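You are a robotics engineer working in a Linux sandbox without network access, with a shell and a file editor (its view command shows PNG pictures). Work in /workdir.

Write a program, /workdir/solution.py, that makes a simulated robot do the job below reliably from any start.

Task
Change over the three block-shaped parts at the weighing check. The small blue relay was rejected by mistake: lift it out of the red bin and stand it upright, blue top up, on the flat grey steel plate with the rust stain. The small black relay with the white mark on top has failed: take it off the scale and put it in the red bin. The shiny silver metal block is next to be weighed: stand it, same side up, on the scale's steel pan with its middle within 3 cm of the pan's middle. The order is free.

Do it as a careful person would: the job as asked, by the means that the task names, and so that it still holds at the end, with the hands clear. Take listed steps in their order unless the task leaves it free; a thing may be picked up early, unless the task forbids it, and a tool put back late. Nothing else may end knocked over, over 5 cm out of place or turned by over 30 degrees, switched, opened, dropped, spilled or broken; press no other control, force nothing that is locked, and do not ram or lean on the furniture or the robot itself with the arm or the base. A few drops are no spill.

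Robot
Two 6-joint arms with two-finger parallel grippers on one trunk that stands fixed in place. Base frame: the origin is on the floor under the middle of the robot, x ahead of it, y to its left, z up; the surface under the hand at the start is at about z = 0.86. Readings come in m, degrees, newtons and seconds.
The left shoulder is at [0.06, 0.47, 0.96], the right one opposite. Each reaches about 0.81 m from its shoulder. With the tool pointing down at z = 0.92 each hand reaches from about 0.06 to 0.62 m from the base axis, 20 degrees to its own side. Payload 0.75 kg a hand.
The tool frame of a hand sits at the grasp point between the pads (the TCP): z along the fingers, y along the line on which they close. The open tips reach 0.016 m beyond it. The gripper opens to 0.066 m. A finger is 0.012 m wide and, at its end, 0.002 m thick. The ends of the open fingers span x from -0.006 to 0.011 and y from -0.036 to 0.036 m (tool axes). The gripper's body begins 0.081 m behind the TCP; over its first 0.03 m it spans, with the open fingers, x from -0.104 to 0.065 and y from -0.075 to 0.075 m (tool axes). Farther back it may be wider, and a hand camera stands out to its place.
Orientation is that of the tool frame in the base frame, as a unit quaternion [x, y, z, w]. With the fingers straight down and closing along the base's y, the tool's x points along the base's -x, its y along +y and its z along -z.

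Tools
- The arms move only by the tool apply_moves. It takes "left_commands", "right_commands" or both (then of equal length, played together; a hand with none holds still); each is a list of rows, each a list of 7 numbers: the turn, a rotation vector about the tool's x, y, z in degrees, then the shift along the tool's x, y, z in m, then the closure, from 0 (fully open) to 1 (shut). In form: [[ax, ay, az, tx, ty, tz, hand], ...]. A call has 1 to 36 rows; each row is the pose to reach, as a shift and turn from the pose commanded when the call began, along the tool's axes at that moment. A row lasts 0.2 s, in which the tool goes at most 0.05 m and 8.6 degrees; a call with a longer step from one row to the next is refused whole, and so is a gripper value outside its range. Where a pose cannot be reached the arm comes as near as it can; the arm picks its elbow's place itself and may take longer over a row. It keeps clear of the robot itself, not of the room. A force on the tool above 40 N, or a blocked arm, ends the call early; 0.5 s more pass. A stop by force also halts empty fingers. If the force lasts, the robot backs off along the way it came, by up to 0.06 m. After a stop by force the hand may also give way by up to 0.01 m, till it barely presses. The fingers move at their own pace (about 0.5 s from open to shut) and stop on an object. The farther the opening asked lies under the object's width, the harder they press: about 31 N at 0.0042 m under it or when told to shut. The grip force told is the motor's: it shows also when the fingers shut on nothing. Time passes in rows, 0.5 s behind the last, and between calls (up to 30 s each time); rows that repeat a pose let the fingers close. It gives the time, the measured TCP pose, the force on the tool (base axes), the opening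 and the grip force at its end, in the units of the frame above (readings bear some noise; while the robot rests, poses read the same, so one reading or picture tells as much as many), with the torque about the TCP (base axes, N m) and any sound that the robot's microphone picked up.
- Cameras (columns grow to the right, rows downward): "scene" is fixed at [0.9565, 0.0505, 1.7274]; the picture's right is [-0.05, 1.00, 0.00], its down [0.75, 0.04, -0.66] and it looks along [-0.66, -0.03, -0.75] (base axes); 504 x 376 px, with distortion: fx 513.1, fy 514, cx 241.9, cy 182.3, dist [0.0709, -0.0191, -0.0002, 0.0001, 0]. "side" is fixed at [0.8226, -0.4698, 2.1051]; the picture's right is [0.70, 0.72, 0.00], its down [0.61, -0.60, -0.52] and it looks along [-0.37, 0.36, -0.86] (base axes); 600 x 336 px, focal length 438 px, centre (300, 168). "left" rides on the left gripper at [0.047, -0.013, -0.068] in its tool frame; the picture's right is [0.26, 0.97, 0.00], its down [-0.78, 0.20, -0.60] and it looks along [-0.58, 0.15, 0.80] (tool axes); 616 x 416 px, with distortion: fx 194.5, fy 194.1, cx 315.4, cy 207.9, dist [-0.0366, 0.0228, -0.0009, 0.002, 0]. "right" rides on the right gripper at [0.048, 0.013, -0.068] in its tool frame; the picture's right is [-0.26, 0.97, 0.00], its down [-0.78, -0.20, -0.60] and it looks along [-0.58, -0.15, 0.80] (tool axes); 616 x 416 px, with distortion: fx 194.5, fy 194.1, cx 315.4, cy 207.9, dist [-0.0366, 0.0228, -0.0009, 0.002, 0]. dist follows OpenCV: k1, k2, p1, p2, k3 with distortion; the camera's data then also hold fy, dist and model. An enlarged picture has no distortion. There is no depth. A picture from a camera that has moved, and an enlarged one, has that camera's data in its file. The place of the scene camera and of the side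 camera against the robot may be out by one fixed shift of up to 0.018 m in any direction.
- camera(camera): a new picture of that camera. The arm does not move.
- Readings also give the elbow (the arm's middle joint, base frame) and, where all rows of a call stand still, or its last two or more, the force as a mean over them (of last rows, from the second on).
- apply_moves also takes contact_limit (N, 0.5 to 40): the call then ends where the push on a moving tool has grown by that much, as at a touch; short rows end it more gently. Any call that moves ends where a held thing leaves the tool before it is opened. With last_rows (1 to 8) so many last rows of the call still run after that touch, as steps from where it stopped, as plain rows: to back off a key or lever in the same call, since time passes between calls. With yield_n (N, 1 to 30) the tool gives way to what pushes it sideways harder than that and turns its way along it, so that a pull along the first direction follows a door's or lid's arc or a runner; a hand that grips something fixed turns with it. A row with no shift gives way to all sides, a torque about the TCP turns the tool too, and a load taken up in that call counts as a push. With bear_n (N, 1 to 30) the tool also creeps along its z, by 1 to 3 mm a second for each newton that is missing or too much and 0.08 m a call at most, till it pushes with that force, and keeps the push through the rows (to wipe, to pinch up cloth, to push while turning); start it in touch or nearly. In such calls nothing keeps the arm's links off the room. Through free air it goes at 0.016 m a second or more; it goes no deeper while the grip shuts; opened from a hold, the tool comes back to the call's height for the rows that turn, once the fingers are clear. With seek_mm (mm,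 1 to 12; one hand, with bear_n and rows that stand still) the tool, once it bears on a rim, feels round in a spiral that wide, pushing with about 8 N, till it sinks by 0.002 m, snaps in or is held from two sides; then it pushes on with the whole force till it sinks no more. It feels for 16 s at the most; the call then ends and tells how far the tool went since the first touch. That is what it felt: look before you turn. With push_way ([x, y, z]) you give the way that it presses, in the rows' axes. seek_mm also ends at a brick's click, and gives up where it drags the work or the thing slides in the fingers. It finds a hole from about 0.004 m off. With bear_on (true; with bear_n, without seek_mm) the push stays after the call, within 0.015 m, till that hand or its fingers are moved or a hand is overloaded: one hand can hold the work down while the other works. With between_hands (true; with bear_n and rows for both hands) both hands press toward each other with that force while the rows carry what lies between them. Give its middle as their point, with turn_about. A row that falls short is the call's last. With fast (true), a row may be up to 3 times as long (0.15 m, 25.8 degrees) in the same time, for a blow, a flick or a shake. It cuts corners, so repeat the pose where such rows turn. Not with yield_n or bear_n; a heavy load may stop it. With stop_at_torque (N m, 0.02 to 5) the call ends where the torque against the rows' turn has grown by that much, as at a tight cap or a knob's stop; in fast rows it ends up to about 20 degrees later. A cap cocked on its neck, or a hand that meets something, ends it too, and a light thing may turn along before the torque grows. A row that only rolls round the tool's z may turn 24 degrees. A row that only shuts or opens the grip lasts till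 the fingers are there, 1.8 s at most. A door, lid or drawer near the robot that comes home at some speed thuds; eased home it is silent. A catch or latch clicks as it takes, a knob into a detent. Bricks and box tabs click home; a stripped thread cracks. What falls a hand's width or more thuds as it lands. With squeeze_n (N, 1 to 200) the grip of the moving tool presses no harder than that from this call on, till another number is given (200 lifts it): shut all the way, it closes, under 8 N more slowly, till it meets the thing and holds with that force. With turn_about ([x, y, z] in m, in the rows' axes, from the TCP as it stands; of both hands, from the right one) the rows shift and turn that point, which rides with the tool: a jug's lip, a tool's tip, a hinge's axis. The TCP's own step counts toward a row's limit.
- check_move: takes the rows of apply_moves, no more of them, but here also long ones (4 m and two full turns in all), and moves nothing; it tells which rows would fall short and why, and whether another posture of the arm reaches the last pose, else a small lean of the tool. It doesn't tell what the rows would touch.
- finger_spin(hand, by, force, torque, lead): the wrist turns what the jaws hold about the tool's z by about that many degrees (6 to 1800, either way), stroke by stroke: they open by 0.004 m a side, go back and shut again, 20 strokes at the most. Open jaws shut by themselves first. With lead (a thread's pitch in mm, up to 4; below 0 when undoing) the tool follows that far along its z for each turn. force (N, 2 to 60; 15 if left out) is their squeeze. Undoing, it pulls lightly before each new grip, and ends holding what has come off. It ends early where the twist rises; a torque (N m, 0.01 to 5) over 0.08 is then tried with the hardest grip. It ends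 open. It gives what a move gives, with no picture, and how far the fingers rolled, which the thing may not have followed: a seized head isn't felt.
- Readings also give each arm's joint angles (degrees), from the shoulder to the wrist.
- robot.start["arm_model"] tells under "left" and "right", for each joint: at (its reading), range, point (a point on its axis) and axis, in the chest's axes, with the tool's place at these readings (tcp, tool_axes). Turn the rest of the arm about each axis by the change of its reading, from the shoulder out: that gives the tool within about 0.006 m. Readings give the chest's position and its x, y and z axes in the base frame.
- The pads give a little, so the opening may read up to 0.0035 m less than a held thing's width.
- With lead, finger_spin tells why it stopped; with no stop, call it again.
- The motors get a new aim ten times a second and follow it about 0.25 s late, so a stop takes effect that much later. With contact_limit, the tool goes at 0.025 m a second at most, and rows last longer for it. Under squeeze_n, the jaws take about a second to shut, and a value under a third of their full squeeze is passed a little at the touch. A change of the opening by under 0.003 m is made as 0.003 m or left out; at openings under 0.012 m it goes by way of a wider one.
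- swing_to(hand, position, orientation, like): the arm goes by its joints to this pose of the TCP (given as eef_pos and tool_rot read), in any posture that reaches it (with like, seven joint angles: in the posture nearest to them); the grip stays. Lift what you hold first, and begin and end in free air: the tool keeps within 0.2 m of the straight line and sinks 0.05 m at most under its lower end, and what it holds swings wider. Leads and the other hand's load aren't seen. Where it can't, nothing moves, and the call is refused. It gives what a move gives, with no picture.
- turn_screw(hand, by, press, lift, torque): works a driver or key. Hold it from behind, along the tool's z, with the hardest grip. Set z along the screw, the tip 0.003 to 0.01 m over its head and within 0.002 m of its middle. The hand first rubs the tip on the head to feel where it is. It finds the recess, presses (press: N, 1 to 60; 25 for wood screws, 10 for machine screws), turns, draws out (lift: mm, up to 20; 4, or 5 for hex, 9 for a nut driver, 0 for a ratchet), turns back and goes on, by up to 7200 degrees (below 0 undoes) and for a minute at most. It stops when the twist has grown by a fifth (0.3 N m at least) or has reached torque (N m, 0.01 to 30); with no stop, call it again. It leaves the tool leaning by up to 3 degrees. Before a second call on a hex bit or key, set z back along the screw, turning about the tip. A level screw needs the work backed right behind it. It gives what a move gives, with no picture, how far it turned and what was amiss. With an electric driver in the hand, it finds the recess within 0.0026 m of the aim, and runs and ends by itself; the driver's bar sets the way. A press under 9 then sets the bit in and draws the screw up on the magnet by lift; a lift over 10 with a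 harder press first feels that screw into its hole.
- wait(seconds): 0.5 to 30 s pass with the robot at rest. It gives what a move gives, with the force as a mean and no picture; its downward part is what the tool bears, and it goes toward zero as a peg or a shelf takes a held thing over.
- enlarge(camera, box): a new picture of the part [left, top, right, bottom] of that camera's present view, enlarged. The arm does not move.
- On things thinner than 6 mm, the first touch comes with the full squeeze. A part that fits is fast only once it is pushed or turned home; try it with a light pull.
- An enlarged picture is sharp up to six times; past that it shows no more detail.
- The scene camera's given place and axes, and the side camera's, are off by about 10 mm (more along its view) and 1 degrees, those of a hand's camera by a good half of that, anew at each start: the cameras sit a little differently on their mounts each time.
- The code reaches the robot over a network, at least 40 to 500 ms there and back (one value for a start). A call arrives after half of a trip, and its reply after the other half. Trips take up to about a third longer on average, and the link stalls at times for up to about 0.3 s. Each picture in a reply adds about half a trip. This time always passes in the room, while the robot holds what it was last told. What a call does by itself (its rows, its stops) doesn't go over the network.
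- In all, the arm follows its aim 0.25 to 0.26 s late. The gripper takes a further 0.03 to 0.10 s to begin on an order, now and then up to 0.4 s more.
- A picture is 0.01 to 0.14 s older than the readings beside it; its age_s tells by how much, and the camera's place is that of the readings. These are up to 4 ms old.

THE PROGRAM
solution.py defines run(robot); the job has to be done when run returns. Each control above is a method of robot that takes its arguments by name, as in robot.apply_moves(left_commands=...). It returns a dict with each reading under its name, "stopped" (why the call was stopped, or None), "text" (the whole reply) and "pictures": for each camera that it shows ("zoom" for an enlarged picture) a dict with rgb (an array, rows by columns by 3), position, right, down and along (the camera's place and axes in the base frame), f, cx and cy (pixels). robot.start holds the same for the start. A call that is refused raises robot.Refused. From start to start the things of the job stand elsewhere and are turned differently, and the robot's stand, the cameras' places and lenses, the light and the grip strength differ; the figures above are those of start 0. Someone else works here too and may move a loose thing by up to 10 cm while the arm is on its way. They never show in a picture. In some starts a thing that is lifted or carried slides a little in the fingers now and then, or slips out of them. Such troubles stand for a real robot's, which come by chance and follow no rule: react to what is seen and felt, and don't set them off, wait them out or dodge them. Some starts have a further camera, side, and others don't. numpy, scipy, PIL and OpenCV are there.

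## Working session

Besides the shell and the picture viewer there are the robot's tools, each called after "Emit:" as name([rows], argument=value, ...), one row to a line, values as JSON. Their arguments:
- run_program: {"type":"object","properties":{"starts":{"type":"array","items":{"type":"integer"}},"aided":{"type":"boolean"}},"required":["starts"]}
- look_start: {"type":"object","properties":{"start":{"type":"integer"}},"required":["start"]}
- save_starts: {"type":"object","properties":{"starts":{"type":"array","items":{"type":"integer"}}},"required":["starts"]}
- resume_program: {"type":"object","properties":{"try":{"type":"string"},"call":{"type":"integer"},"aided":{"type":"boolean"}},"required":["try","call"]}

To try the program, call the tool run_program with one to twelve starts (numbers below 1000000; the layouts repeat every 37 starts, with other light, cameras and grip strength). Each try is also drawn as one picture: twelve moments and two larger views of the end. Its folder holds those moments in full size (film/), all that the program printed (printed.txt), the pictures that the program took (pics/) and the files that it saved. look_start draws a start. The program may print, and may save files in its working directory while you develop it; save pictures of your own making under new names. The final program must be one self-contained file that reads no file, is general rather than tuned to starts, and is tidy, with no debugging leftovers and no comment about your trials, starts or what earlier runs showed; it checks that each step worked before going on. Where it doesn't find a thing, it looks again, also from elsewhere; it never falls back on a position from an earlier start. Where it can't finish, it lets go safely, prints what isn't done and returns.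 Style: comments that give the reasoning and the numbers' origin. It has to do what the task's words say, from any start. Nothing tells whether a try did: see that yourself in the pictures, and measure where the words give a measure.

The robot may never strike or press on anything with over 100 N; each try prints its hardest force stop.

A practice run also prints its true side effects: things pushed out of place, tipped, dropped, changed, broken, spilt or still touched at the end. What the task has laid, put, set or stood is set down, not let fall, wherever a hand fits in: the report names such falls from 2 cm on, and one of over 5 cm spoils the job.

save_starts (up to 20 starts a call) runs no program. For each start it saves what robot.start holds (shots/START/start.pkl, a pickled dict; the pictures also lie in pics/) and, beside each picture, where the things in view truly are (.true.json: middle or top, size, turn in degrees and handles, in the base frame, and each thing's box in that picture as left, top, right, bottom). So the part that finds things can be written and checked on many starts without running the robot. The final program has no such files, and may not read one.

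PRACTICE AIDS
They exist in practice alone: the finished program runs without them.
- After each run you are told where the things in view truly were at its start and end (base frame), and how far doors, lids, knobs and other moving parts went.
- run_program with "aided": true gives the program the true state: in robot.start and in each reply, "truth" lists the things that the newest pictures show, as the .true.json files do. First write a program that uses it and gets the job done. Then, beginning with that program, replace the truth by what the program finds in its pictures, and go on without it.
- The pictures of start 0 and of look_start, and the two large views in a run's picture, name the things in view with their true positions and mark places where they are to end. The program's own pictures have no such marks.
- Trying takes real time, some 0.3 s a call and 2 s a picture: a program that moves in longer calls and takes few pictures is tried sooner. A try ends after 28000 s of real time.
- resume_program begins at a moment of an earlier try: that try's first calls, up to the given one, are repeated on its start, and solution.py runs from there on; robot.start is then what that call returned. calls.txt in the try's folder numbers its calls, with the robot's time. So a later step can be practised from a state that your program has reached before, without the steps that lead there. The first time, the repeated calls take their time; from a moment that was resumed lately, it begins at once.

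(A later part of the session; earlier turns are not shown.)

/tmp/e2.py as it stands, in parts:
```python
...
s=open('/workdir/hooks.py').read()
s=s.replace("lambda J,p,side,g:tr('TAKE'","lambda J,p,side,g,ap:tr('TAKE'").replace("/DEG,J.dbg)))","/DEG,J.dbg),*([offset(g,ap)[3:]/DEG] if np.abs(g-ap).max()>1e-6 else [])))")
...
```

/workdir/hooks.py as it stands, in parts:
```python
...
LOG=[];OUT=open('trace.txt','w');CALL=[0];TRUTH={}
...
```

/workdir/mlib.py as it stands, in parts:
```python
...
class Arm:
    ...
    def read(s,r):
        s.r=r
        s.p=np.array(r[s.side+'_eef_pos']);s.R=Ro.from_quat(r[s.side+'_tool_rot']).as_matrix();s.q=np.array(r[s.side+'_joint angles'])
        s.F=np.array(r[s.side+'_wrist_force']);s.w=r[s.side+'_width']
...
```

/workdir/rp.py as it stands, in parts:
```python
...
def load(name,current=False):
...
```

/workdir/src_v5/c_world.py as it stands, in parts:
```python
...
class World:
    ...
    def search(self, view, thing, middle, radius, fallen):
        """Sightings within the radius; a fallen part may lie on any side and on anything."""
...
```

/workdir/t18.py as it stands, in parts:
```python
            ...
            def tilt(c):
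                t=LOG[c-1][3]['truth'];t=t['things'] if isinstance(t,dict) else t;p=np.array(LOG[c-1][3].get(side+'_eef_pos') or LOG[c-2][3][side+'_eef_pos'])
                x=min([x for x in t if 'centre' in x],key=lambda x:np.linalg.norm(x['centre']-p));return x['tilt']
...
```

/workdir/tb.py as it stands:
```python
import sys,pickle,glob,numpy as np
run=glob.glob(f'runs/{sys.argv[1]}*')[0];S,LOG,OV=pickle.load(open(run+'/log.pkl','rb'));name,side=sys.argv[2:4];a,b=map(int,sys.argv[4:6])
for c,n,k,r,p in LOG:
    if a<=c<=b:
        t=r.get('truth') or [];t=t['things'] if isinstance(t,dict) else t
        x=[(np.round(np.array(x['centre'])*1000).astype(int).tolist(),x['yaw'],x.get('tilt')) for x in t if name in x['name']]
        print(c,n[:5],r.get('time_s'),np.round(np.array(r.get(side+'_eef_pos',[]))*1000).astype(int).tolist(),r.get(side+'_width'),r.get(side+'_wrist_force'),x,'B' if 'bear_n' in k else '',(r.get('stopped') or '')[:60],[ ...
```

Emit:
run_program(starts=[275,276,277,278], aided=true)

```text
start 275: the program ran to its end; ended at 360 s after 220 calls; force stops 0; side effects: relay is still touched; relay was dropped, not set down; skirted relay was let fall 13 cm into its place; picture: runs/033_start275/film.png
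truly, at the start (base frame, m): skirted relay middle [0.45, 0.15, 0.887], turned -90.0 degrees; bare steel backing plate middle [0.302, 0.329, 0.865], turned -172.0 degrees; skirted relay middle [0.326, -0.092, 0.933], turned 136.0 degrees; red reject bin middle [0.49, 0.15, 0.922], turned -90.0 degrees; billet alloy block middle [0.31, 0.106, 0.883], turned 66.0 degrees; parts scale pan top [0.445, -0.16, 0.91], turned -180.0 degrees; scale tare key middle [0.265, -0.27, 0.894], slid to -0.0 (shut 0.0, open 0.002); scale power key middle [0.265, -0.22, 0.894], slid to -0.0 (shut 0.0, open 0.002); parts scale middle [0.41, -0.16, 0.885], turned -180.0 degrees
truly, at the end (base frame, m): skirted relay middle [0.306, 0.327, 0.893], turned -165.0 degrees; bare steel backing plate middle [0.302, 0.329, 0.865], turned -172.0 degrees; skirted relay middle [0.196, -0.123, 0.85], turned 156.0 degrees; red reject bin middle [0.49, 0.15, 0.922], turned -90.0 degrees; billet alloy block middle [0.445, -0.159, 0.933], turned 47.0 degrees; parts scale pan top [0.445, -0.16, 0.91], turned -180.0 degrees; scale power key middle [0.265, -0.22, 0.894], slid to -0.0 (shut 0.0, open 0.002); parts scale middle [0.41, -0.16, 0.885], turned -180.0 degrees; scale tare key middle [0.265, -0.27, 0.894], slid to -0.0 (shut 0.0, open 0.002); intake tube middle [0.716, -0.281, 0.911], turned -90.0 degrees
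truly, parts that move: scale tare key slides from 0 (shut) to 2 (open) mm: -0 at the start, -0 to -0 on the way, -0 at the end; scale power key slides from 0 (shut) to 2 (open) mm: -0 at the start, -0 to -0 on the way, -0 at the end
the blue relay has slipped out; trying again
the black relay has slipped out; trying again
the silver block is not as planned for; trying again
the black relay is not where it was; trying again
Not done: the black relay is not in its place.

start 276: the program ran to its end; ended at 365 s after 185 calls; force stops 0; side effects: relay tipped; relay was dropped, not set down; picture: runs/033_start276/film.png
truly, at the start (base frame, m): skirted relay middle [0.45, 0.2, 0.887], turned -90.0 degrees; bare steel backing plate middle [0.328, 0.38, 0.865], turned -91.0 degrees; skirted relay middle [0.432, -0.081, 0.933], turned -13.0 degrees; red reject bin middle [0.49, 0.2, 0.922], turned -90.0 degrees; billet alloy block middle [0.331, 0.088, 0.883], turned 9.0 degrees; parts scale pan top [0.445, -0.11, 0.91], turned -180.0 degrees; scale tare key middle [0.265, -0.22, 0.894], slid to -0.0 (shut 0.0, open 0.002); scale power key middle [0.265, -0.17, 0.894], slid to -0.0 (shut 0.0, open 0.002)
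truly, at the end (base frame, m): skirted relay middle [0.398, 0.174, 0.878], turned 4.0 degrees; bare steel backing plate middle [0.328, 0.38, 0.865], turned -91.0 degrees; skirted relay middle [0.49, 0.19, 0.878], turned 91.0 degrees; red reject bin middle [0.49, 0.2, 0.922], turned -90.0 degrees; billet alloy block middle [0.445, -0.107, 0.933], turned 17.0 degrees; parts scale pan top [0.445, -0.11, 0.91], turned -180.0 degrees; scale power key middle [0.265, -0.17, 0.894], slid to -0.0 (shut 0.0, open 0.002); scale tare key middle [0.265, -0.22, 0.894], slid to -0.0 (shut 0.0, open 0.002); parts scale middle [0.41, -0.11, 0.885], turned -180.0 degrees; intake tube middle [0.716, -0.231, 0.911], turned -90.0 degrees
truly, parts that move: scale tare key slides from 0 (shut) to 2 (open) mm: -0 at the start, -0 to -0 on the way, -0 at the end; scale power key slides from 0 (shut) to 2 (open) mm: -0 at the start, -0 to -0 on the way, -0 at the end
the blue relay has slipped out; trying again
the black relay is not as planned for; trying again
the black relay has slipped out; trying again
the blue relay is not where it was; trying again
Not done: the blue relay is not in its place.

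start 277: the program ran to its end; ended at 642 s after 600 calls; force stops 4, the hardest at 40 N; side effects: relay tipped; relay was dropped, not set down; picture: runs/033_start277/film.png
truly, at the start (base frame, m): skirted relay middle [0.45, 0.2, 0.887], turned -90.0 degrees; bare steel backing plate middle [0.281, 0.388, 0.865], turned 108.0 degrees; skirted relay middle [0.335, -0.154, 0.933], turned -39.0 degrees; red reject bin middle [0.49, 0.2, 0.922], turned -90.0 degrees; billet alloy block middle [0.264, 0.132, 0.883], turned 46.0 degrees; parts scale pan top [0.445, -0.11, 0.91], turned -180.0 degrees; scale tare key middle [0.265, -0.22, 0.894], slid to -0.0 (shut 0.0, open 0.002); scale power key middle [0.265, -0.17, 0.894], slid to -0.0 (shut 0.0, open 0.002); parts scale middle [0.41, -0.11, 0.885], turned -180.0 degrees
truly, at the end (base frame, m): skirted relay middle [0.4, 0.145, 0.878], turned 94.0 degrees; bare steel backing plate middle [0.281, 0.388, 0.865], turned 108.0 degrees; skirted relay middle [0.497, 0.18, 0.878], turned 4.0 degrees; red reject bin middle [0.495, 0.193, 0.922], turned -87.0 degrees; billet alloy block middle [0.449, -0.106, 0.933], turned -58.0 degrees; parts scale pan top [0.445, -0.11, 0.91], turned -180.0 degrees; scale tare key middle [0.265, -0.22, 0.894], slid to -0.0 (shut 0.0, open 0.002); scale power key middle [0.265, -0.17, 0.894], slid to -0.0 (shut 0.0, open 0.002); parts scale middle [0.41, -0.11, 0.885], turned -180.0 degrees
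truly, parts that move: scale tare key slides from 0 (shut) to 2 (open) mm: -0 at the start, -0 to -0 on the way, -0 at the end; scale power key slides from 0 (shut) to 2 (open) mm: -0 at the start, -0 to -0 on the way, -0 at the end
again
the left arm does not get to its aim; trying again
the left arm does not get to its aim; trying again
the left arm does not get to its aim; trying again
the left arm does not get to its aim; trying again
the left arm does not get to its aim; trying again
the left arm does not get to its aim; trying again
the left arm does not get to its aim; trying again
the left arm does not get to its aim; trying again
the left arm does not get to its aim; trying again
the left arm does not get to its aim; trying again
the left arm does not get to its aim; trying again
the left arm does not get to its aim; trying again
the left arm does not get to its aim; trying again
the left arm does not get to its aim; trying again
the left arm does not get to its aim; trying again
the left arm does not get to its aim; trying again
the left arm does not get to its aim; trying again
the left arm does not get to its aim; trying again
the left arm does not get to its aim; trying again
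the left arm does not get to its aim; trying again
the left arm does not get to its aim; trying again
the left arm does not get to its aim; trying again
the left arm does not get to its aim; trying again
the left arm does not get to its aim; trying again
the left arm does not get to its aim; trying again
the left arm does not get to its aim; trying again
the left arm does not get to its aim; trying again
the left arm does not get to its aim; trying again
the left arm does not get to its aim; trying again
the left arm does not get to its aim; trying again
the left arm does not get to its aim; trying again
the left arm does not get to its aim; trying again
the left arm does not get to its aim; trying again
the left arm does not get to its aim; trying again
the left arm does not get to its aim; trying again
the left arm does not get to its aim; trying again
the left arm does not get to its aim; trying again
the left arm does not get to its aim; trying again
the left arm does not get to its aim; trying again
the left arm does not get to its aim; trying again
the left arm does not get to its aim; trying again
the left arm does not get to its aim; trying again
the left arm does not get to its aim; trying again
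the left arm does not get to its aim; trying again
the left arm does not get to its aim; trying again
the left arm does not get to its aim; trying again
the left arm does not get to its aim; trying again
the left arm does not get to its aim; trying again
Not done: the blue relay is not in its place.

start 278: the program ran to its end; ended at 508 s after 353 calls; force stops 0; side effects: billet block tipped; picture: runs/033_start278/film.png
truly, at the start (base frame, m): skirted relay middle [0.45, 0.1, 0.887], turned -90.0 degrees; bare steel backing plate middle [0.363, 0.316, 0.865], turned -151.0 degrees; skirted relay middle [0.391, -0.155, 0.933], turned 17.0 degrees; red reject bin middle [0.49, 0.1, 0.922], turned -90.0 degrees; billet alloy block middle [0.372, -0.013, 0.883], turned 91.0 degrees; parts scale pan top [0.445, -0.21, 0.91], turned 180.0 degrees; scale power key middle [0.265, -0.27, 0.894], slid to -0.0 (shut 0.0, open 0.002); parts scale middle [0.41, -0.21, 0.885], turned 180.0 degrees; scale tare key middle [0.265, -0.32, 0.894], slid to -0.0 (shut 0.0, open 0.002)
truly, at the end (base frame, m): skirted relay middle [0.363, 0.318, 0.893], turned -60.0 degrees; bare steel backing plate middle [0.363, 0.316, 0.865], turned -151.0 degrees; skirted relay middle [0.457, 0.085, 0.878], turned -91.0 degrees; red reject bin middle [0.49, 0.1, 0.922], turned -90.0 degrees; billet alloy block middle [0.447, -0.211, 0.933], turned -108.0 degrees; parts scale pan top [0.445, -0.21, 0.91], turned 180.0 degrees; scale power key middle [0.265, -0.27, 0.894], slid to -0.0 (shut 0.0, open 0.002); parts scale middle [0.41, -0.21, 0.885], turned 180.0 degrees; scale tare key middle [0.265, -0.32, 0.894], slid to -0.0 (shut 0.0, open 0.002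); wire brush middle [0.3, 0.6, 0.88], turned -90.0 degrees
truly, parts that move: scale power key slides from 0 (shut) to 2 (open) mm: -0 at the start, -0 to -0 on the way, -0 at the end; scale tare key slides from 0 (shut) to 2 (open) mm: -0 at the start, -0 to -0 on the way, -0 at the end; degreaser spray bottle trigger turns from 0 (shut) to 20 (open) degrees: -0 at the start, -0 to -0 on the way, -0 at the end
the blue relay has slipped out; trying again
the black relay has slipped out; trying again
the blue relay is not as planned for; trying again
the silver block has toppled; trying again
The silver block has fallen. Its top and underside look alike, so which is which is judged by how far it rolled, and may be wrong.
```

```bash
cd /workdir && grep -v "settle" runs/033_start277/trace.txt | cut -c1-200 | sed -n 12,75p; grep settle runs/033_start277/trace.txt | head -20
```

```text
  8   afresh black relay right 0.92 (338,-159,-38) z910
  8  locate black relay True (338,-161,-37) z910 [(0.4, (34, -16)), (0.4, (34, -16)), (0.4, (34, -16)), (0.39, (34, -16)), (-0.18, (36, -15)), (-0.28, (35, -14)), (-0.37, (35, -13))]
  8   afresh silver block left 0.44 (267,127,45) z860
  8  locate silver block True (265,127,46) z860 [(0.2, (27, 13)), (0.2, (27, 13)), (0.2, (27, 13)), (-0.18, (28, 7))]
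  8 TAKE blue relay left (451,195,-1) z864 w27 tilt5 h27 yaw89 cost[3.9, 103.5, 4.7]
 16   refresh blue relay left True m0.88 c1.00 s1.00 (453,195,0) z864
 20   refresh blue relay left True m0.87 c1.00 s0.91 (453,195,1) z864
 21   fingers 0 -> 27.0 27.5
 21 DELIVER blue relay left (array([284., 382., 870.]), 90, np.float64(0.1))
 27 DROP blue relay [ 402.  252. 1059.]
 30   fingers 0 -> 0.0 22.2
 30 MISHAP the blue relay has slipped out
 33 FIND ['blue relay']
 40   afresh blue relay scene 0.88 (397,147,91) z864 LYING1
 40  locate blue relay True (399,147,92) z864 LYING1 [(0.17, (40, 15)), (0.15, (40, 15)), (0.12, (40, 15)), (0.1, (40, 15)), (0.09, (40, 15))]
 40 TAKE black relay right (339,-161,-37) z910 w27 tilt-10 h27 yaw53 cost[23.0, 7.6, 4.8]
 46   refresh black relay right True m0.93 c1.00 s1.00 (339,-161,-38) z910
 50   refresh black relay right True m0.84 c1.00 s1.00 (339,-160,-38) z910
 51   fingers 0 -> 27.0 28.4
 51 DELIVER black relay right (array([344.,   0., 910.]), 60, np.float64(7.4))
 54 DROP black relay [345. -73. 976.]
 57   fingers 0 -> 0.0 21.7
 57 MISHAP the black relay has slipped out
 60 FIND ['black relay']
 67   afresh black relay right 0.94 (363,-35,47) z910 LYING1
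 67  locate black relay True (363,-35,47) z910 LYING1 [(0.51, (36, -3)), (0.51, (36, -3)), (0.51, (36, -4)), (0.51, (36, -3)), (0.51, (36, -4)), (0.51, (36, -3)), (0.0, (36, -4)), (-0.01, (36, -4))]
 67 TAKE silver block left (268,128,46) z860 w42 tilt10 h27 yaw-44 cost[122.2, 10.1, 4.9]
 74   refresh silver block left True m0.74 c1.00 s1.00 (268,129,46) z860
 78   refresh silver block left True m0.69 c1.00 s0.92 (268,129,46) z860
 79   fingers 0 -> 41.1 28.5
 79   GAUGE True 0.0411 [42. 54. 46.] 0 [0. 0. 1.]
 79 DELIVER silver block left (array([269., 120., 860.]), -120, np.float64(6.1))
 88   touch [15.1, 0.0] dz -1.2 Fz [0.3, 9.0, 7.6]
 92   refresh silver block left True m0.81 c1.00 s1.00 (269,120,-31) z860
 92 TAKE silver block right (269,120,-31) z860 w42 tilt-30 h28 yaw59 cost[123.0, 10.1, 1.7]
104   refresh silver block right True m0.76 c1.00 s1.00 (271,122,-31) z860
109   refresh silver block right True m0.74 c1.00 s0.95 (272,123,-31) z860
110   fingers 0 -> 40.8 28.1
110   GAUGE True 0.0408 [42. 54. 46.] 0 [0. 0. 1.]
110 DELIVER silver block right (array([ 449., -112.,  910.]), 30, np.float64(0.1))
122   touch [15.8, 0.4] dz -0.7 Fz [-3.7, 8.4, 9.4]
126   refresh silver block right True m0.88 c1.00 s0.96 (453,-107,-60) z910
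126 TAKE black relay left (362,-31,47) z910 LYING1 w46 tilt-20 h25 yaw-43 cost[22.4, 7.7]
135   afresh black relay left 0.76 (361,-30,47) z910 LYING1
135  locate black relay True (361,-30,47) z910 LYING1 [(0.24, (36, -3))]
135   refresh black relay left True m0.76 c1.00 s1.00 (361,-30,47) z910 LYING1
140   refresh black relay left True m0.65 c1.00 s0.92 (361,-30,48) z910 LYING1
141   fingers 0 -> 45.0 27.9
141 DELIVER black relay left (array([268., 180., 860.]), -30, np.float64(7.0))
151   touch [16.8, 0.1] dz -1.3 Fz [6.6, 10.4, 9.1]
155   refresh black relay left True m0.81 c1.00 s1.00 (270,179,60) z860 LYING1
155 TAKE black relay left (270,179,60) z860 LYING1 w27 tilt0 h23 yaw-120 cost[23.3, 2.9]
166   refresh black relay left True m0.88 c1.00 s1.00 (270,179,60) z860 LYING1
170   refresh black relay left True m0.62 c1.00 s1.00 (270,179,60) z860 LYING1
171   fingers 0 -> 26.1 28.3
171 DELIVER black relay left (array([494., 188., 864.]), -90, np.float64(1.8))
181   touch [16.0, 0.0] dz -0.7 Fz [5.1, 10.5, 9.6]
185   refresh black relay left True m0.88 c1.00 s1.00 (496,188,90) z864 LYING1
185 TAKE blue relay left (399,151,92) z864 LYING1 w27 tilt-10 h24 yaw-88 cost[22.4] [10. -0.  0.]
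194   afresh blue relay left 0.64 (398,153,92) z864 LYING1
194  locate blue relay True (398,153,92) z864 LYING1 [(0.11, (40, 15))]
194   refresh blue relay left True m0.64 c0.75 s1.00 (398,153,92) z864 LYING1
199   refresh blue relay left True m0.55 c0.78 s1.00 (399,153,92) z864 LYING1
200   fingers 0 -> 34.5 27.9
 80    settle n0 [0.  0.3 5.6] [ 0.  -0.8 -0.3] lag [ 1.4 -3.3 16.8]
260    settle n6 [ -0.8   1.3 -18.2] [-1.7 -1.2  3.1] lag [  3.2   8.9 -41.8]
```

```bash
cd /workdir && cut -c1-190 runs/033_start278/trace.txt | awk '/TAKE silver/{f=1} f' | head -70
```

```text
228 TAKE silver block right (369,-12,-90) z860 w54 tilt-20 h28 yaw90 cost[4.8]
239    settle n0 [-0.3 -2.2 -4.7] [0.1 0.6 0.3] lag [-0.  -1.   2.7]
240   refresh silver block right True m0.71 c0.99 s1.00 (368,-12,-89) z860
246   refresh silver block right True m0.66 c1.00 s0.87 (369,-12,-89) z860
247   fingers 0 -> 54.4 22.8
247   GAUGE True 0.0544 [42. 54. 46.] 0 [0. 0. 1.]
247 DELIVER silver block right (array([ 444., -210.,  910.]), 75, np.float64(0.0))
252    settle n0 [ 0.5 -1.1 -4.6] [-0.3  0.5  0.5] lag [ 0.5 -0.2 13.9]
260   touch [0.1] dz 15.9 Fz [14.2, 10.7]
264   afresh silver block right 0.57 (453,-187,-106) z910
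264   refresh silver block right True m0.30 c0.92 s1.00 (453,-187,-106) z910
264 MISHAP the silver block has toppled
264 FIND ['silver block']
272   afresh silver block right 0.61 (450,-183,-109) z910
272  locate silver block True (453,-184,-108) z910 [(0.17, (45, -18)), (0.17, (46, -18)), (0.17, (46, -18)), (0.16, (44, -18)), (0.16, (46, -19)), (0.16, (46, -17)), (-0.09, (28, -9)), (-0.2
272 TAKE silver block right (453,-184,-108) z910 [42. 54. 46.]?6 w42 tilt0 h27 yaw-18 cost[3.0]
278   afresh silver block right 0.65 (455,-184,-106) z910 LYING [46. 54. 42.]?6
278   refresh silver block right True m0.65 c0.96 s1.00 (455,-184,-106) z910 LYING [46. 54. 42.]?6
283   refresh silver block right True m0.60 c0.91 s0.92 (455,-184,-106) z910 LYING [46. 54. 42.]?6
284   fingers 0 -> 45.7 23.1
284   GAUGE True 0.0457 [46. 54. 42.] 2 [-1. -0. -0.]
284 DELIVER silver block right (array([ 354., -149.,  910.]), 0, np.float64(7.0))
285    settle n0 [1.6 0.6 4.5] [-0.6 -0.7 -0.1] lag [ 4.9  1.1 32.2]
292   touch [14.9, 0.1] dz 2.1 Fz [3.6, 7.8, 5.4]
296   refresh silver block right True m0.69 c0.99 s1.00 (354,-149,-90) z910 LYING [46. 54. 42.]?2
296 TAKE silver block right (354,-149,-90) z910 LYING [46. 54. 42.]?2 w54 tilt0 h25 yaw90 cost[11.0]
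303   refresh silver block right True m0.72 c0.99 s1.00 (353,-148,-90) z910 LYING [46. 54. 42.]?2
307   refresh silver block right True m0.72 c0.74 s0.82 (353,-148,-90) z910 LYING [46. 54. 42.]?2
308   fingers 0 -> 54.4 23.2
308   GAUGE True 0.0544 [46. 54. 42.] 0 [-1. -0. -0.]
308 DELIVER silver block right (array([ 354., -209.,  910.]), 90, np.float64(10.5))
316   touch [15.4, 0.1] dz -0.7 Fz [3.8, 3.9, 5.9]
320   refresh silver block right True m0.70 c0.98 s1.00 (353,-210,-90) z910 LYING
320 TAKE silver block right (353,-210,-90) z910 LYING w54 tilt40 h23 yaw90 cost[7.4]
326   refresh silver block right True m0.74 c1.00 s1.00 (352,-211,-89) z910 LYING
330   refresh silver block right True m0.69 c1.00 s0.80 (352,-211,-89) z910 LYING
331   fingers 0 -> 54.4 23.2
331   GAUGE True 0.0544 [46. 54. 42.] 0 [-1. -0. -0.]
331 DELIVER silver block right (array([ 444., -210.,  910.]), 75, np.float64(0.4))
341   touch [15.0, 0.0] dz -0.3 Fz [3.9, 7.7, 6.7]
345   refresh silver block right True m0.72 c1.00 s0.83 (445,-210,-106) z910
353 CONFIRM True [np.float64(0.0), np.float64(0.07), np.float64(0.04), np.float64(0.05)]
353 END cpu 68 sim 506.8 red b(483,103,1) z860 scale(444,-210,1) z860 steel(354,313,31) z860 blue (357,318,-59) z870 black(452,86,90) z864 LYING1 silve(445,-210,-107) z910
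353 offsets [ 0.8  0.7 -1.2 -1.3  3.3 -0. ] [ 1.7 -0.6  0.9 -3.  -1.5 -2.5]
```

```bash
cd /workdir && python3 tb.py 033_start278 billet right 244 268 | cut -c1-200; python3 tb.py 033_start278 billet right 350 353 | cut -c1-200; cut -c1-230 runs/033_start277/trace.txt | awk '/^200 /{f=1} f' | head -60
```

```text
244 apply 357.4 [374, -15, 886] 0.0659 [-10.2, -11.6, 0.8] [([372, -13, 883], 91.0, 0)]   
245 apply 358.2 [377, -12, 891] 0.0659 [-3.6, -3.9, -6.4] [([372, -13, 883], 91.0, 0)]   
246 camer None [] None None [([372, -13, 883], 91.0, 0)]   
247 apply 359.9 [377, -11, 892] 0.0544 [4.3, 4.0, 0.6] [([375, -13, 883], 91.0, 0)]   
248 apply 361.9 [376, -12, 918] 0.0544 [-4.8, -5.2, -9.8] [([374, -14, 884], 91.0, 0)]   
249 apply 363.1 [377, -12, 944] 0.0544 [-0.2, 0.1, -11.1] [([375, -14, 909], 90.0, 0)]   
250 apply 364.4 [375, -12, 978] 0.0544 [0.0, -0.9, -12.1] [([374, -12, 943], 91.0, 0)]   
251 apply 365.7 [374, -12, 1007] 0.0544 [0.0, -0.3, -10.7] [([373, -13, 972], 91.0, 0)]   
252 apply 367.1 [373, -12, 1040] 0.0544 [-13.8, -16.2, -12.3] [([374, -11, 1002], 91.0, 3)]   
253 apply 369.4 [390, -56, 967] 0.054 [14.9, 20.7, 0.1] [([390, -48, 928], 87.0, 25)]   
254 apply 371.6 [436, -176, 969] 0.0544 [15.7, 11.1, 1.4] [([440, -154, 937], 80.0, 71)]   
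255 apply 372.8 [449, -209, 968] 0.0544 [16.0, 9.7, 2.5] [([454, -187, 938], 76.0, 72)]   
256 apply 373.7 [449, -210, 968] 0.0544 [0.7, 1.0, 10.5] [([454, -187, 937], 76.0, 72)]   
257 camer None [] None None [([454, -188, 937], 76.0, 72)]   
258 apply 374.8 [450, -212, 960] 0.0544 [2.5, 0.0, 8.7] [([456, -187, 933], 77.0, 85)]   
259 apply 375.6 [449, -211, 956] 0.0544 [9.1, 2.6, 14.2] [([455, -186, 931], 166.0, 90)]   
260 apply 379.3 [449, -211, 956] 0.0544 [7.0, 1.7, 10.7] [([455, -185, 931], 167.0, 90)] B  
261 apply 380.5 [447, -210, 952] 0.0659 [1.8, 0.4, 5.1] [([455, -185, 931], 163.0, 90)]   
262 apply 381.7 [442, -211, 984] 0.0659 [-0.9, -1.2, -8.4] [([455, -185, 931], 163.0, 90)]   
263 apply 382.8 [444, -210, 1019] 0.0659 [-1.2, 0.9, -9.6] [([455, -185, 931], 163.0, 90)]   
264 camer None [] None None [([455, -185, 931], 163.0, 90)]   
265 apply 384.8 [445, -211, 1043] 0.0659 [-1.3, 0.2, -8.2] [([455, -185, 931], 163.0, 90)]   
266 apply 387.5 [341, -166, 1113] 0.0659 [-13.0, -13.2, -11.7] [([455, -185, 931], 163.0, 90)]   
267 apply 388.7 [310, -152, 1133] 0.0659 [-11.8, -14.6, -12.8] [([455, -185, 931], 163.0, 90)]   
268 apply 390.8 [309, -151, 1133] 0.0659 [-2.5, -5.0, -3.2] [([455, -185, 931], 163.0, 90)]   
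350 camer None [] None None [([447, -211, 933], -108.0, 180)]   
351 camer None [] None None [([447, -211, 933], -108.0, 180)]   
352 camer None [] None None [([447, -211, 933], -108.0, 180)]   
353 camer None [] None None [([447, -211, 933], -108.0, 180)]   
200   fingers 0 -> 34.5 27.9
201 MISHAP the fingers missed the blue relay
201 FIND ['blue relay']
212   afresh blue relay side 0.76 (400,151,91) z864 LYING1
212  locate blue relay True (401,152,89) z864 LYING1 [(0.19, (40, 15)), (0.18, (40, 15)), (0.17, (40, 15)), (0.17, (40, 15)), (0.14, (40, 15)), (-0.14, (26, 2))]
212 TAKE blue relay left (401,152,89) z864 LYING1 w27 tilt-50 h23 yaw89 cost[28.6]
221 STOPPED stopped in row 1 (left hand): the force on the tool passed its limit at 40 N (the readings are from after the stop); the commanded pose is now the measured one | time_s: 322.5 left_eef_pos: [0.4013, 0.1558, 0.9768] lef
221 MISHAP the left arm was stopped: stopped in row 1 (left hand): the force on the tool passed its limit at 40 N (the readings are from after the stop); the commanded pose is now the measured one
221 TAKE blue relay left (401,152,89) z864 LYING1 w27 tilt-50 h23 yaw89 cost[28.6]
230 STOPPED stopped in row 1 (left hand): the force on the tool passed its limit at 40 N (the readings are from after the stop); the commanded pose is now the measured one | time_s: 333.0 left_eef_pos: [0.3995, 0.1548, 0.9767] lef
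230 MISHAP the left arm was stopped: stopped in row 1 (left hand): the force on the tool passed its limit at 40 N (the readings are from after the stop); the commanded pose is now the measured one
230 TAKE blue relay left (401,152,89) z864 LYING1 w27 tilt-50 h23 yaw89 cost[28.6]
238 STOPPED stopped in row 1 (left hand): the force on the tool passed its limit at 40 N (the readings are from after the stop); the commanded pose is now the measured one | time_s: 342.8 left_eef_pos: [0.3989, 0.156, 0.9772] left
238 MISHAP the left arm was stopped: stopped in row 1 (left hand): the force on the tool passed its limit at 40 N (the readings are from after the stop); the commanded pose is now the measured one
238 TAKE blue relay left (401,152,89) z864 LYING1 w27 tilt-50 h23 yaw89 cost[28.6]
247 STOPPED stopped in row 1 (left hand): the force on the tool passed its limit at 40 N (the readings are from after the stop); the commanded pose is now the measured one | time_s: 353.4 left_eef_pos: [0.399, 0.1555, 0.9774] left
247 MISHAP the left arm was stopped: stopped in row 1 (left hand): the force on the tool passed its limit at 40 N (the readings are from after the stop); the commanded pose is now the measured one
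247 TAKE blue relay left (401,152,89) z864 LYING1 w27 tilt-50 h23 yaw89 cost[28.6]
260    settle n6 [ -0.8   1.3 -18.2] [-1.7 -1.2  3.1] lag [  3.2   8.9 -41.8]
261  locate blue relay False (401,152,89) z864 LYING1 []
261   refresh blue relay left False m0.00 c1.00 s0.00 (401,152,89) z864 LYING1
261 MISHAP the blue relay is not where it was
261 FIND ['blue relay']
271 MISHAP the left arm does not get to its aim
271 FIND ['blue relay']
278 MISHAP the left arm does not get to its aim
278 FIND ['blue relay']
285 MISHAP the left arm does not get to its aim
285 FIND ['blue relay']
292 MISHAP the left arm does not get to its aim
292 FIND ['blue relay']
299 MISHAP the left arm does not get to its aim
299 FIND ['blue relay']
306 MISHAP the left arm does not get to its aim
306 FIND ['blue relay']
313 MISHAP the left arm does not get to its aim
313 FIND ['blue relay']
320 MISHAP the left arm does not get to its aim
320 FIND ['blue relay']
327 MISHAP the left arm does not get to its aim
327 FIND ['blue relay']
334 MISHAP the left arm does not get to its aim
334 FIND ['blue relay']
341 MISHAP the left arm does not get to its aim
341 FIND ['blue relay']
348 MISHAP the left arm does not get to its aim
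348 FIND ['blue relay']
355 MISHAP the left arm does not get to its aim
355 FIND ['blue relay']
362 MISHAP the left arm does not get to its aim
362 FIND ['blue relay']
369 MISHAP the left arm does not get to its aim
369 FIND ['blue relay']
376 MISHAP the left arm does not get to its aim
376 FIND ['blue relay']
383 MISHAP the left arm does not get to its aim
383 FIND ['blue relay']
390 MISHAP the left arm does not get to its aim
390 FIND ['blue relay']
397 MISHAP the left arm does not get to its aim
```

```bash
cd /workdir && cat slides.py; cat slip.py | head -30; ls runs | wc -l
```

```text
import pickle,numpy as np,glob,sys,re
for run in sorted(glob.glob('runs/009*')+glob.glob('runs/010*')+glob.glob('runs/01[5-9]*')+glob.glob('runs/02*')):
    try: S,LOG,OV=pickle.load(open(run+'/log.pkl','rb'));T=open(run+'/trace.txt').read().split('\n')
    except Exception: continue
    out=[];F=0;n=0
    for l in T:
        if ' TAKE ' in l: tk=l
        m=re.match(r' *(\d+) +fingers 0 -> ([\d.]+) ([\d.]+)',l)
        if m and float(m[2])>20:
            c=int(m[1]);F=float(m[3]);s='left' if ' left ' in tk else 'right';nm='billet' if 'block' in tk else 'relay';z=[];n+=1;lo=99
            for L in LOG[c-1:]:
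                r=L[3]
                if s+'_eef_pos' not in r: continue
                if r[s+'_width']>float(m[2])/1000+0.005 or 'bear_n' in L[2]: break
                if r[s+'_width']<0.01: z.append(99);break
                t=r.get('truth') or [];t=t['things'] if isinstance(t,dict) else t
                x=[x for x in t if nm in x['name'] and np.linalg.norm(np.array(x['centre'])-r[s+'_eef_pos'])<0.05]
                if x: z.append((r[s+'_eef_pos'][2]-x[0]['centre'][2])*1000)
            if len(z)>1 and z[-1]-z[0]>5: out.append('%s%s:%s'%(tk.split()[2][:3],re.search(r'tilt(-?\d+)',tk)[1],'OUT' if z[-1]==99 else '%.0f'%(z[-1]-z[0])))
    print(run[5:].replace('start',''),'F%.0f'%F,'n%d'%n,*out,end=' | ')
import pickle,numpy as np,glob,sys
from scipy.spatial.transform import Rotation as R
for run in sorted(sum([glob.glob(f'runs/{a}*') for a in sys.argv[1:]],[])):
    S,LOG,OV=pickle.load(open(run+'/log.pkl','rb'));T=open(run+'/trace.txt').read().split('\n')
    for m in [l for l in T if 'MISHAP' in l and 'slipped' in l]:
        c=int(m.split()[0])
        if any('DROP' in l and c-5<=int(l.split()[0])<=c for l in T if l): continue
        tk=[l for l in T if ' TAKE ' in l and int(l.split()[0])<c][-1];g=[int(l.split()[0]) for l in T if 'fingers 0' in l and int(l.split()[0])<c][-1]
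        print(run[5:],tk[:100]);s='left' if ' left ' in tk else 'right'
        for l in LOG[g-1:c+1]:
            r=l[3];t=r.get('truth') or [];t=t['things'] if isinstance(t,dict) else t
            if s+'_eef_pos' not in r: continue
            print('  ',l[0],r['time_s'],np.round(np.array(r[s+'_eef_pos'])*1000),r[s+'_width'],r[s+'_grasp_force'],[(np.round(np.array(x['centre'])*1000).astype(int).tolist(),x['yaw'],x['tilt']) for x in t if ('billet' if 'block' in m else 'relay') in x['name']],(r['stopped'] or '')[:18])
117
```

```bash
cd /workdir && cat > slides2.py <<'E'
import pickle,numpy as np,glob,sys,re
from scipy.spatial.transform import Rotation as R
N=0;NR=0;tot={'billet':0,'relay':0};nrun=0
for run in sorted(glob.glob('runs/009*')+glob.glob('runs/010*')+glob.glob('runs/01[5-9]*')+glob.glob('runs/0[23]*')):
    try: S,LOG,OV=pickle.load(open(run+'/log.pkl','rb'));T=open(run+'/trace.txt').read().split('\n')
    except Exception: continue
    nrun+=1
    drops=[int(l.split()[0]) for l in T if ' DROP ' in l]
    for l in T:
        if ' TAKE ' in l: tk=l
        m=re.match(r' *(\d+) +fingers 0 -> ([\d.]+) ([\d.]+)',l)
        if m and float(m[2])>20:
            c=int(m[1]);F=float(m[3]);s='left' if ' left ' in tk else 'right';nm='billet' if 'block' in tk else 'relay';z=[];tot[nm]+=1
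            for L in LOG[c-1:]:
                r=L[3]
                if s+'_eef_pos' not in r: continue
                if r[s+'_width']>float(m[2])/1000+0.005 or 'bear_n' in L[2] or L[0] in drops: break
                if r[s+'_width']<0.01: z.append((99,0,r[s+'_eef_pos'][2],r['time_s'],0));break
                t=r.get('truth') or [];t=t['things'] if isinstance(t,dict) else t
                x=[x for x in t if nm in x['name'] and np.linalg.norm(np.array(x['centre'])-r[s+'_eef_pos'])<0.055]
                if x: z.append((np.linalg.norm(np.array(r[s+'_eef_pos'])-x[0]['centre'])*1000*0+(r[s+'_eef_pos'][2]-x[0]['centre'][2])*1000,x[0]['tilt'],r[s+'_eef_pos'][2],r['time_s'],0))
            if len(z)>1 and max(a[0] for a in z)-z[0][0]>7 and 'LYING' not in tk:
                print(run[5:].replace('start',''),tk.split()[2][:3],re.search(r'w\d+ tilt(-?\d+)',tk)[0],'F%.0f'%F,' '.join('OUT@%.0f'%((a[2]-z[0][2])*1000) if a[0]==99 else '%.0f%s@%.0f'%(a[0]-z[0][0],'/%d'%a[1] if a[1]>5 else '',(a[2]-z[0][2])*1000) for a in z[1:]))
print(nrun,tot)
E
python3 slides2.py
```

```text
009_19 bla w27 tilt0 F33 0@16 0@21 0@30 7@46 8@29 7@29 8@8 7@-14 8@-31
009_3 bla w27 tilt5 F33 1@21 3@78 4@122 4@139 4@121 7@120 6/8@118 5/9@119 6/7@96 7@67 7@37 7@19
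010_39 sil w43 tilt-20 F22 0@51 0@65 -0@79 1@89 4/6@93 7@96 7@93 7@93 8@77 8@74 9@70
010_43 sil w54 tilt-20 F33 -0@18 -0@74 -0@83 0@88 OUT@94
010_43 sil w43 tilt30 F33 1/178@11 1/178@74 0/179@131 0/179@157 -0/177@171 2/159@167 5/142@169 7/129@166 8/124@167 6/128@166 4/138@168 -0/154@176 -2/176@168 -2/179@164 -2/179@135 -2/179@102 -2/179@89 -3/179@69 -3/178@58
010_45 bla w27 tilt0 F32 3@22 3@88 3@134 3@167 5@170 6@162 6@160 8@113 7@100 7@76 7@51 8@40 8@25
010_45 sil w43 tilt-20 F32 11@12 12@39 12@39 13/6@79 13/6@82 12@88 12@90 12@87 12@86 12@87 12@74
015_50 bla w27 tilt-30 F33 0@17 2@35 5@25 8@23 8@24 7@-4 8@-17 8@-42 8@-35
017_40 blu w27 tilt5 F32 -0@21 11@56 13/7@67 14@114 14@152 15@77 15@65 15@38 15@29 14@30
017_40 sil w43 tilt-20 F32 1/91@10 7/90@32 OUT@39
017_46 bla w27 tilt0 F33 -0@24 0@39 0@113 6@159 7@72 8@74 7@46 7@27 7@21
018_76 bla w27 tilt-10 F31 -0@22 2@29 8@25 9@20 9@16 9@-15 8@-25 9@-31
018_78 bla w27 tilt-10 F34 1@20 7/16@29 7/16@25 8/16@20 8/16@18
018_78 sil w42 tilt-40 F34 11@11 10@17 11@26 10@51 11@83 10@74 11@73 11@77 11@74 10@62
019_87 bla w27 tilt-30 F33 0@21 2@32 5@27 8@28 8@22 8@24 8@32 8@16 8@-20 8@-27
020_120 blu w27 tilt5 F25 7@22 6@55 7@152 7@115 11@31 10@28 11@23
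021_111 bla w27 tilt-30 F27 -0@26 21/67@28 21/69@20 21/69@-26 22/70@-23 22/70@-26 22/70@-30
022_118 sil w42 tilt-40 F33 -0@15 OUT@69
022_123 sil w54 tilt-30 F33 0@26 0@59 OUT@93
023_118 bla w27 tilt-5 F33 -0@24 12@25 11@10 11@10 11/6@-14 14/8@-27 13/8@-35
023_118 sil w42 tilt-40 F33 0@15 -0@60 OUT@97
023_118 sil w42 tilt-30 F33 -0@25 3/6@27 1@23 6@23 24@24 24@24 23@23 23@23 23@23 23@23 23@23 23@23 23@23 22@22 22@22 22@22 19@19 19@19 19@19 19@19 19@19 19@19 18@18
023_118 sil w42 tilt-30 F33 -1@22 -1@29 1/11@33 4/9@36 41@42 41@41 40@40 38@38 35@35 35@35 34@34 30@30 29@29 29@29 28@28 28@28 28@28 27@27
023_118 sil w42 tilt-30 F33 -0@20 0@28 1/8@31 5@35 7@35 7@31 7@22
023_118 sil w42 tilt-30 F32 25@26 23/9@27 21@23 20@21 20@20 19@19 19@19 19@19 19@19 19@19 19@19 18@18
023_118 sil w42 tilt-30 F33 -0@21 -0@29 1/10@31 5/8@37 7@37 7@33 7@23
023_118 sil w42 tilt-30 F33 0@20 -1@28 1/10@32 5/8@35 7@35 8@33 8@23
023_118 sil w42 tilt-30 F33 -0@21 0@30 1/8@30 8@36 9@35 9@31 10@24
023_118 sil w42 tilt-30 F33 -0@24 32@33 29@29 28@28 28@28 25@25 25@25 24@24 24@24 24@24 24@24 24@24 24@24 24@24 24@24 24@24 24@24 19@19 19@19 19@19 19@19 19@19 19@19 19@19
023_118 sil w42 tilt-30 F33 -1@17 0@28 1/10@30 11@33 14/7@35 14/8@31 13/8@21
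023_118 sil w42 tilt-30 F34 0@20 -1@29 1/9@34 5/8@35 7@36 7@32 7@23
023_118 sil w42 tilt-30 F33 0@23 19/11@29 26@27 24@24 23@23 23@23 23@23 23@23 23@23 23@23 23@23 23@23 23@23 23@23 23@23 23@23 22@22 19@19 19@19 19@19 19@19 19@19 19@19 19@19
023_118 sil w42 tilt-30 F33 0@21 -0@29 2/10@35 5/9@34 7@37 7@33 7@23
023_118 sil w42 tilt-30 F33 -0@20 -0@28 1/10@35 7/6@39 9@36 9@33 10@25
023_118 sil w42 tilt-30 F33 -1@21 -1@29 1/10@34 4/8@35 9@37 10@34 10@23
023_40 sil w42 tilt-30 F33 -0@18 0@24 29@29 29@29 29@29 29@29 28@28 28@28 28@28 28@28 28@28 27@27 24@24 23@23 23@23 23@23 23@23 23@23 22@22
023_40 sil w42 tilt-30 F33 0@19 0@26 27@27 26@26 26@26 26@26 24@24 23@23 23@23 21@21
023_40 sil w42 tilt-30 F33 0@16 0@24 29@29 29@29 28@28 26@26 24@24 24@24 22@22 20@20 20@20 20@20 20@20
023_40 sil w42 tilt-30 F33 0@21 31@30 31@30 28@27 28@27 28@27 28@27 27@26 26@25 21@20 21@20 21@20 20@19 20@19 20@19 20@19
023_40 sil w42 tilt-30 F33 0@16 0@24 26@26 26@26 26@26 24@24 24@24 23@23 22@22 22@22 22@22
023_40 sil w42 tilt-30 F33 0@18 1@24 28@28 27@27 27@27 26@26 24@24 24@24 23@23 21@21 20@20
023_40 sil w42 tilt-30 F33 -0@17 28@28 27@27 27@27 26@26 26@26 26@26 24@24 21@21 21@21 21@21 21@21
023_40 sil w42 tilt-30 F33 0@19 26@26 26@26 26@26 26@26 26@26 25@25 25@25 25@25 24@24
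023_43 sil w42 tilt30 F32 23@23 24/21@34 24/37@45 26/35@49 28/19@49 29@35 29@30 29@29 29@29 28@28 29@29 29@29 29@29 29@29
023_43 sil w42 tilt30 F33 21@21 21@31 20@25 20@23 20@20
023_43 sil w42 tilt30 F33 0@20 -0@26 33@33 32@33 32@32 32@32 32@32 32@32 32@32 32@32 32@32 32@32 32@32 31@31 31@31 31@31 30@30 29@29 29@29 27@27 27@27 27@27 27@27 27@27
023_43 sil w42 tilt30 F33 21@21 22@25 23@24 23@23 22@22 22@22 22@22 22@22 21@21 21@21
023_43 sil w42 tilt30 F32 20@21 21@26 20@21 20@20 20@20 20@20 20@20 20@20 20@20 20@20
023_43 sil w42 tilt30 F33 19@20 23@24 22@23 22@22 22@22 22@22 22@22 22@22 22@22 22@22
024_118 sil w54 tilt-40 F33 26/180@26 26/178@55 25/176@88 26/173@118 26/171@146 25/178@100 25/179@82 26/178@80 26/178@77 25/179@76 25/179@76 26/179@76 25/180@75 24/180@75 24/180@74 24/180@74 24/180@74 24/180@74 24/180@74
024_123 blu w27 tilt5 F33 1@19 3@55 3@82 5@153 6@87 8@33 8@32 8@31 9@25
024_123 sil w54 tilt-30 F33 26@27 26@58 26@90 26@121 26@149 27@144 27@154
025_114 sil w42 tilt0 F25 0@20 0@60 OUT@84
025_114 sil w42 tilt0 F25 -0@21 0@33 0@75 OUT@95
025_114 sil w42 tilt0 F25 0/179@17 0/180@26 0/180@77 OUT@96
025_114 sil w42 tilt0 F25 -0@19 0@55 -0@64 -0@78 35@92 33@83 31@81 28@78 28@78 27@77 22@72 22@72 20@70 20@70 20@70 20@70 20@70
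025_114 sil w42 tilt0 F25 -0@14 -0@26 0@76 OUT@95
025_121 sil w42 tilt-10 F33 0@16 0@49 -0@61 OUT@87
025_121 sil w42 tilt-10 F33 0@17 0@59 OUT@87
025_121 sil w42 tilt-10 F33 -0@17 0@57 OUT@83
025_121 sil w42 tilt-10 F33 0@15 0@55 1@64 1@77 34@93 35@85 35@85 34@84 33@83 31@81 31@81 31@81 31@81 31@81 31@81 31@81 30@80 30@80 29@79 25@75 25@75 25@75 25@75 25@75 25@75 25@75
025_121 sil w42 tilt-10 F33 0@13 0@54 OUT@82
026_114 sil w42 tilt0 F25 -0@7 0@12 -0@28 0@39 0@39 -0@40 -0@45 -0@46 -0@55 0@66 -0@78 -0@75 -0@76 OUT@94
026_114 sil w42 tilt0 F25 0@2 0@17 0@28 0@37 0@48 -0@58 0@69 0@68 1@68 -0@75 0@78 -0@77 OUT@96
026_114 sil w42 tilt0 F25 -1@0 0@14 -0@27 0@30 -0@26 -0@28 0@27 0@35 -1@47 -0@60 0@73 -1@75 -0@77 -1@77 OUT@95
026_114 sil w42 tilt0 F25 1@1 0@11 0@25 0@32 1@41 -0@43 1@42 1@45 0@46 -0@61 -1@69 1@78 -0@76 -0@76 OUT@95
026_114 sil w42 tilt0 F26 0@2 -0@10 0@24 -0@25 -0@17 0@24 -0@22 0@22 0@43 0@62 -0@73 0@72 0@73 OUT@91
026_114 sil w42 tilt0 F25 0@4 -0@14 -0@28 0@36 -0@46 -0@56 0@64 1@75 0@78 -0@75 0@75 0@74 1@74 OUT@92
026_118 sil w42 tilt-40 F33 21@21 22@50 22@85 22@94 22@158 23@83 23@77 23@76 23@76 24@74 23@73 23@73 23@73 23@73 23@73 23@73
026_118 sil w42 tilt-20 F33 -1@2 -1@20 -1@33 -1@36 -0@49 -0@60 -1@69 -0@74 -1@68 -1@75 -1@73 0@74 OUT@95
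026_118 sil w42 tilt-20 F33 -0@2 0@11 -0@25 -0@26 -1@27 -0@42 0@55 -0@67 0@75 0@77 -0@77 OUT@99
026_118 sil w42 tilt0 F33 21/90@21 24/90@42 24/90@34 24/91@27 24/91@24 23/90@23 23/90@23 23/90@23 23/90@23 23/90@23 23/90@23
026_118 sil w42 tilt-10 F33 -0@4 -0@12 -0@26 -0@36 0@44 -0@52 -1@62 -0@65 0@62 -1@67 0@76 0@77 0@77 OUT@100
026_118 sil w42 tilt-20 F33 -1@4 -0@9 -1@28 -1@30 0@18 0@38 -0@47 0@61 0@77 1@77 -0@77 OUT@98
026_118 sil w42 tilt-20 F33 -1@2 -0@20 -1@29 -1@38 -0@49 -0@59 -1@68 -0@73 -1@65 -0@74 -0@73 0@74 OUT@95
026_118 sil w42 tilt-20 F33 0@4 -0@6 0@26 0@24 0@23 -0@36 0@49 -0@62 0@75 1@75 -0@75 -0@75 OUT@96
026_43 bla w27 tilt-10 F33 -0@23 2@26 6@21 8@-1 7@-26 8@-35
026_43 sil w42 tilt-10 F33 -1@0 0@14 -1@27 -0@37 -0@46 0@58 -0@54 0@52 -0@64 -0@71 -0@74 0@75 0@75 OUT@96
026_43 sil w42 tilt-10 F33 -1@2 0@12 -0@28 -0@35 0@44 -1@53 -0@65 0@76 -0@63 -0@75 -0@75 0@76 -0@76 OUT@97
026_43 sil w42 tilt-10 F33 -0@17 -0@26 5@31 10@27 14/8@12 16/8@-14 16/8@-26 16/8@-30
026_43 sil w42 tilt-10 F33 0@4 -0@12 -0@25 OUT@47
026_43 sil w42 tilt-10 F34 -0@4 0@13 0@21 0@36 -0@48 -0@57 0@57 0@62 -0@51 0@73 -0@72 0@71 0@71 OUT@97
026_43 sil w42 tilt-10 F33 17@20 17@29 23@22 22@20 22@13 22@17 23@-5 23@-22 22@-27 23@-27 22@-28 22@-28 22@-28 22@-28 22@-28
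026_43 sil w42 tilt-10 F33 -0@1 -0@17 0@29 -1@39 0@51 -0@62 0@70 -0@72 -0@68 0@74 -0@77 -0@76 OUT@95
026_43 sil w42 tilt-20 F33 -0@3 -1@7 -0@24 0@22 0@25 1@40 0@56 0@71 0@73 0@76 1@77 1@76 OUT@97
026_43 sil w42 tilt-10 F33 -0@9 -0@10 -1@22 -1@35 0@44 -0@54 0@63 0@71 2@76 2@72 2@78 2@77 3@77 OUT@99
027_225 blu w27 tilt5 F30 31/91@22 OUT@27
028_224 blu w27 tilt5 F20 -0@21 OUT@47
028_225 bla w27 tilt10 F29 -0@23 -0/8@37 2/15@134 2/19@139 5/19@114 4/12@78 6/7@45 6/7@31 7/7@28 8/8@19
028_233 bla w27 tilt-10 F34 -0@24 4@23 7@22 6@22 7@23 7@-4 7@-28 7@-34
029_224 bla w27 tilt-10 F20 0@20 29/7@30 30/6@29 31@18 31@20 31@-3 30@-19
029_224 blu w27 tilt40 F20 -0@28 24/25@31 16/47@22 8/66@15 4/76@11 4/76@6 4/76@-0
029_224 blu w27 tilt40 F20 -1@27 3/38@27 10/76@23 13/93@17 13/93@11 13/93@5
029_234 blu w27 tilt40 F33 -0@27 3/36@22 6/72@25 8/89@17 8/89@9 8/90@-1
029_235 bla w27 tilt-30 F22 1@23 0@31 2@34 6@26 8@25 7@24 7@-1 8@-19 8@-25
030_235 bla w27 tilt-30 F22 -0@20 0@27 2@32 5@24 8@27 8@30 8@3 8@-18 7@-27
031_260 bla w27 tilt-30 F33 OUT@29
031_260 sil w42 tilt-20 F33 18@19 18@24 18@72 18@81 17@79 17@78 18@77 18@69
031_263 sil w42 tilt-40 F24 0@4 0@21 OUT@54
031_267 bla w27 tilt-10 F26 8@26 9@30 8@26 8@22 8@23 8@-9 8@-31 7@-37
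031_268 bla w27 tilt-5 F27 0@21 9@29 10@16 9@17 10@-12 10@-22 10@-32
032_272 bla w27 tilt-30 F33 -0@20 3@31 8@25 11@22 11@19 11@15 11@27 10@29 11@12 10@-18 10@-26
033_278 sil w54 tilt-20 F23 25@26 25@51 26@86 26@115 29@148 30/25@75 23/71@77 21/72@76 22/72@76 17/85@67 15/90@63
101 {'billet': 582, 'relay': 376}
```

```bash
cd /workdir && cat inj5.py; for r in 023_start118 023_start40 024_start118 025_start114 026_start114; do echo $r; tail -n 25 runs/$r/solution.py | grep -n "dev:" ; done
```

```text
# ---- dev: again and again bring the block to the bench, and let it slip on its way back
def _truth(J):
    for l in LOG[::-1]:
        t=l[3].get('truth') or [];t=t['things'] if isinstance(t,dict) else t
        for x in t:
            if 'billet' in x['name']: return (np.array(x['centre'])*1000).round().astype(int).tolist(),x['yaw'],x['tilt']
ARMED=[0]
_steer=Arm._steer
def _s(A,tools):
    if ARMED[0] and A.part is A.world.block and A.tool[2,3]>BENCH+0.075 and (np.abs(into(A.world.pose(A.world.scale),A.tool[:3,3])[:2]-(-0.04,0))<(0.205,0.17)).all():
        ARMED[0]=0;tr('CYCLE before',_truth(None),'tool tilt %.0f'%(np.arcsin(A.grip[2,0])/DEG))
        c=1-(A.opening+0.004)/FULL_OPENING;up=(-A.reading[2,:3]*-0.004);k=3
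        rows=[[0,0,0,*(up*(i+1)).tolist(),c if i<k else 1.0] for i in range(5)]
        r=A.robot.apply_moves(**{A.side+'_commands':rows});A.reading=tool_reading(r,A.side);A.opening=r[A.side+'_width']
        A.last_move=np.zeros(3);A.command=A.reading if r['stopped'] else A.command@frame(up*5)
        tr('CYCLE after',_truth(None),A.opening);return None
    return _steer(A,tools)
Arm._steer=_s
_fw=Arm.follow
Arm.follow=lambda A,t,k:_fw(A,t,1 if ARMED[0] and A.part else k)
RNG=np.random.default_rng(int(time.time()))
_work=Job.work
def _w(J):
    _work(J);W=J.world;P=J.planner;B=W.block
    for n in range(CYCLES):
        if not J.done(B): break
        x0=W.place(W.scale)[0]-0.22
        def goals(p,s): return P._destinations(p,s,[(x0+dx,W.place(W.scale)[1]+dy,BENCH,RNG.random()) for dx in(0.04,0.07,0.1) for dy in(0.21,0.23,0.26)],False,30*DEG)
        P.goals=goals;P.stopovers=lambda p,s:[]
        try:
            c,side,g,ap=P.pick(B);J.dbg=c
            if side is None: break
            J.take(B,side,g,ap);J.deliver(J.arms[side])
        except Mishap as m: print(m)
        del P.goals,P.stopovers
        ARMED[0]=1;J.dead_ends=0;J.redone.clear();_work(J);ARMED[0]=0;tr('CYCLE end',_truth(None),J.done(B))
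Job.work=_w
023_start118
6:# ---- dev: carry the block to and fro on the pan with two kinds of hold
023_start40
6:# ---- dev: carry the block to and fro on the pan with two kinds of hold
024_start118
3:# ---- dev: let a part fall on its way, once for each relay or for the block
025_start114
026_start114
```

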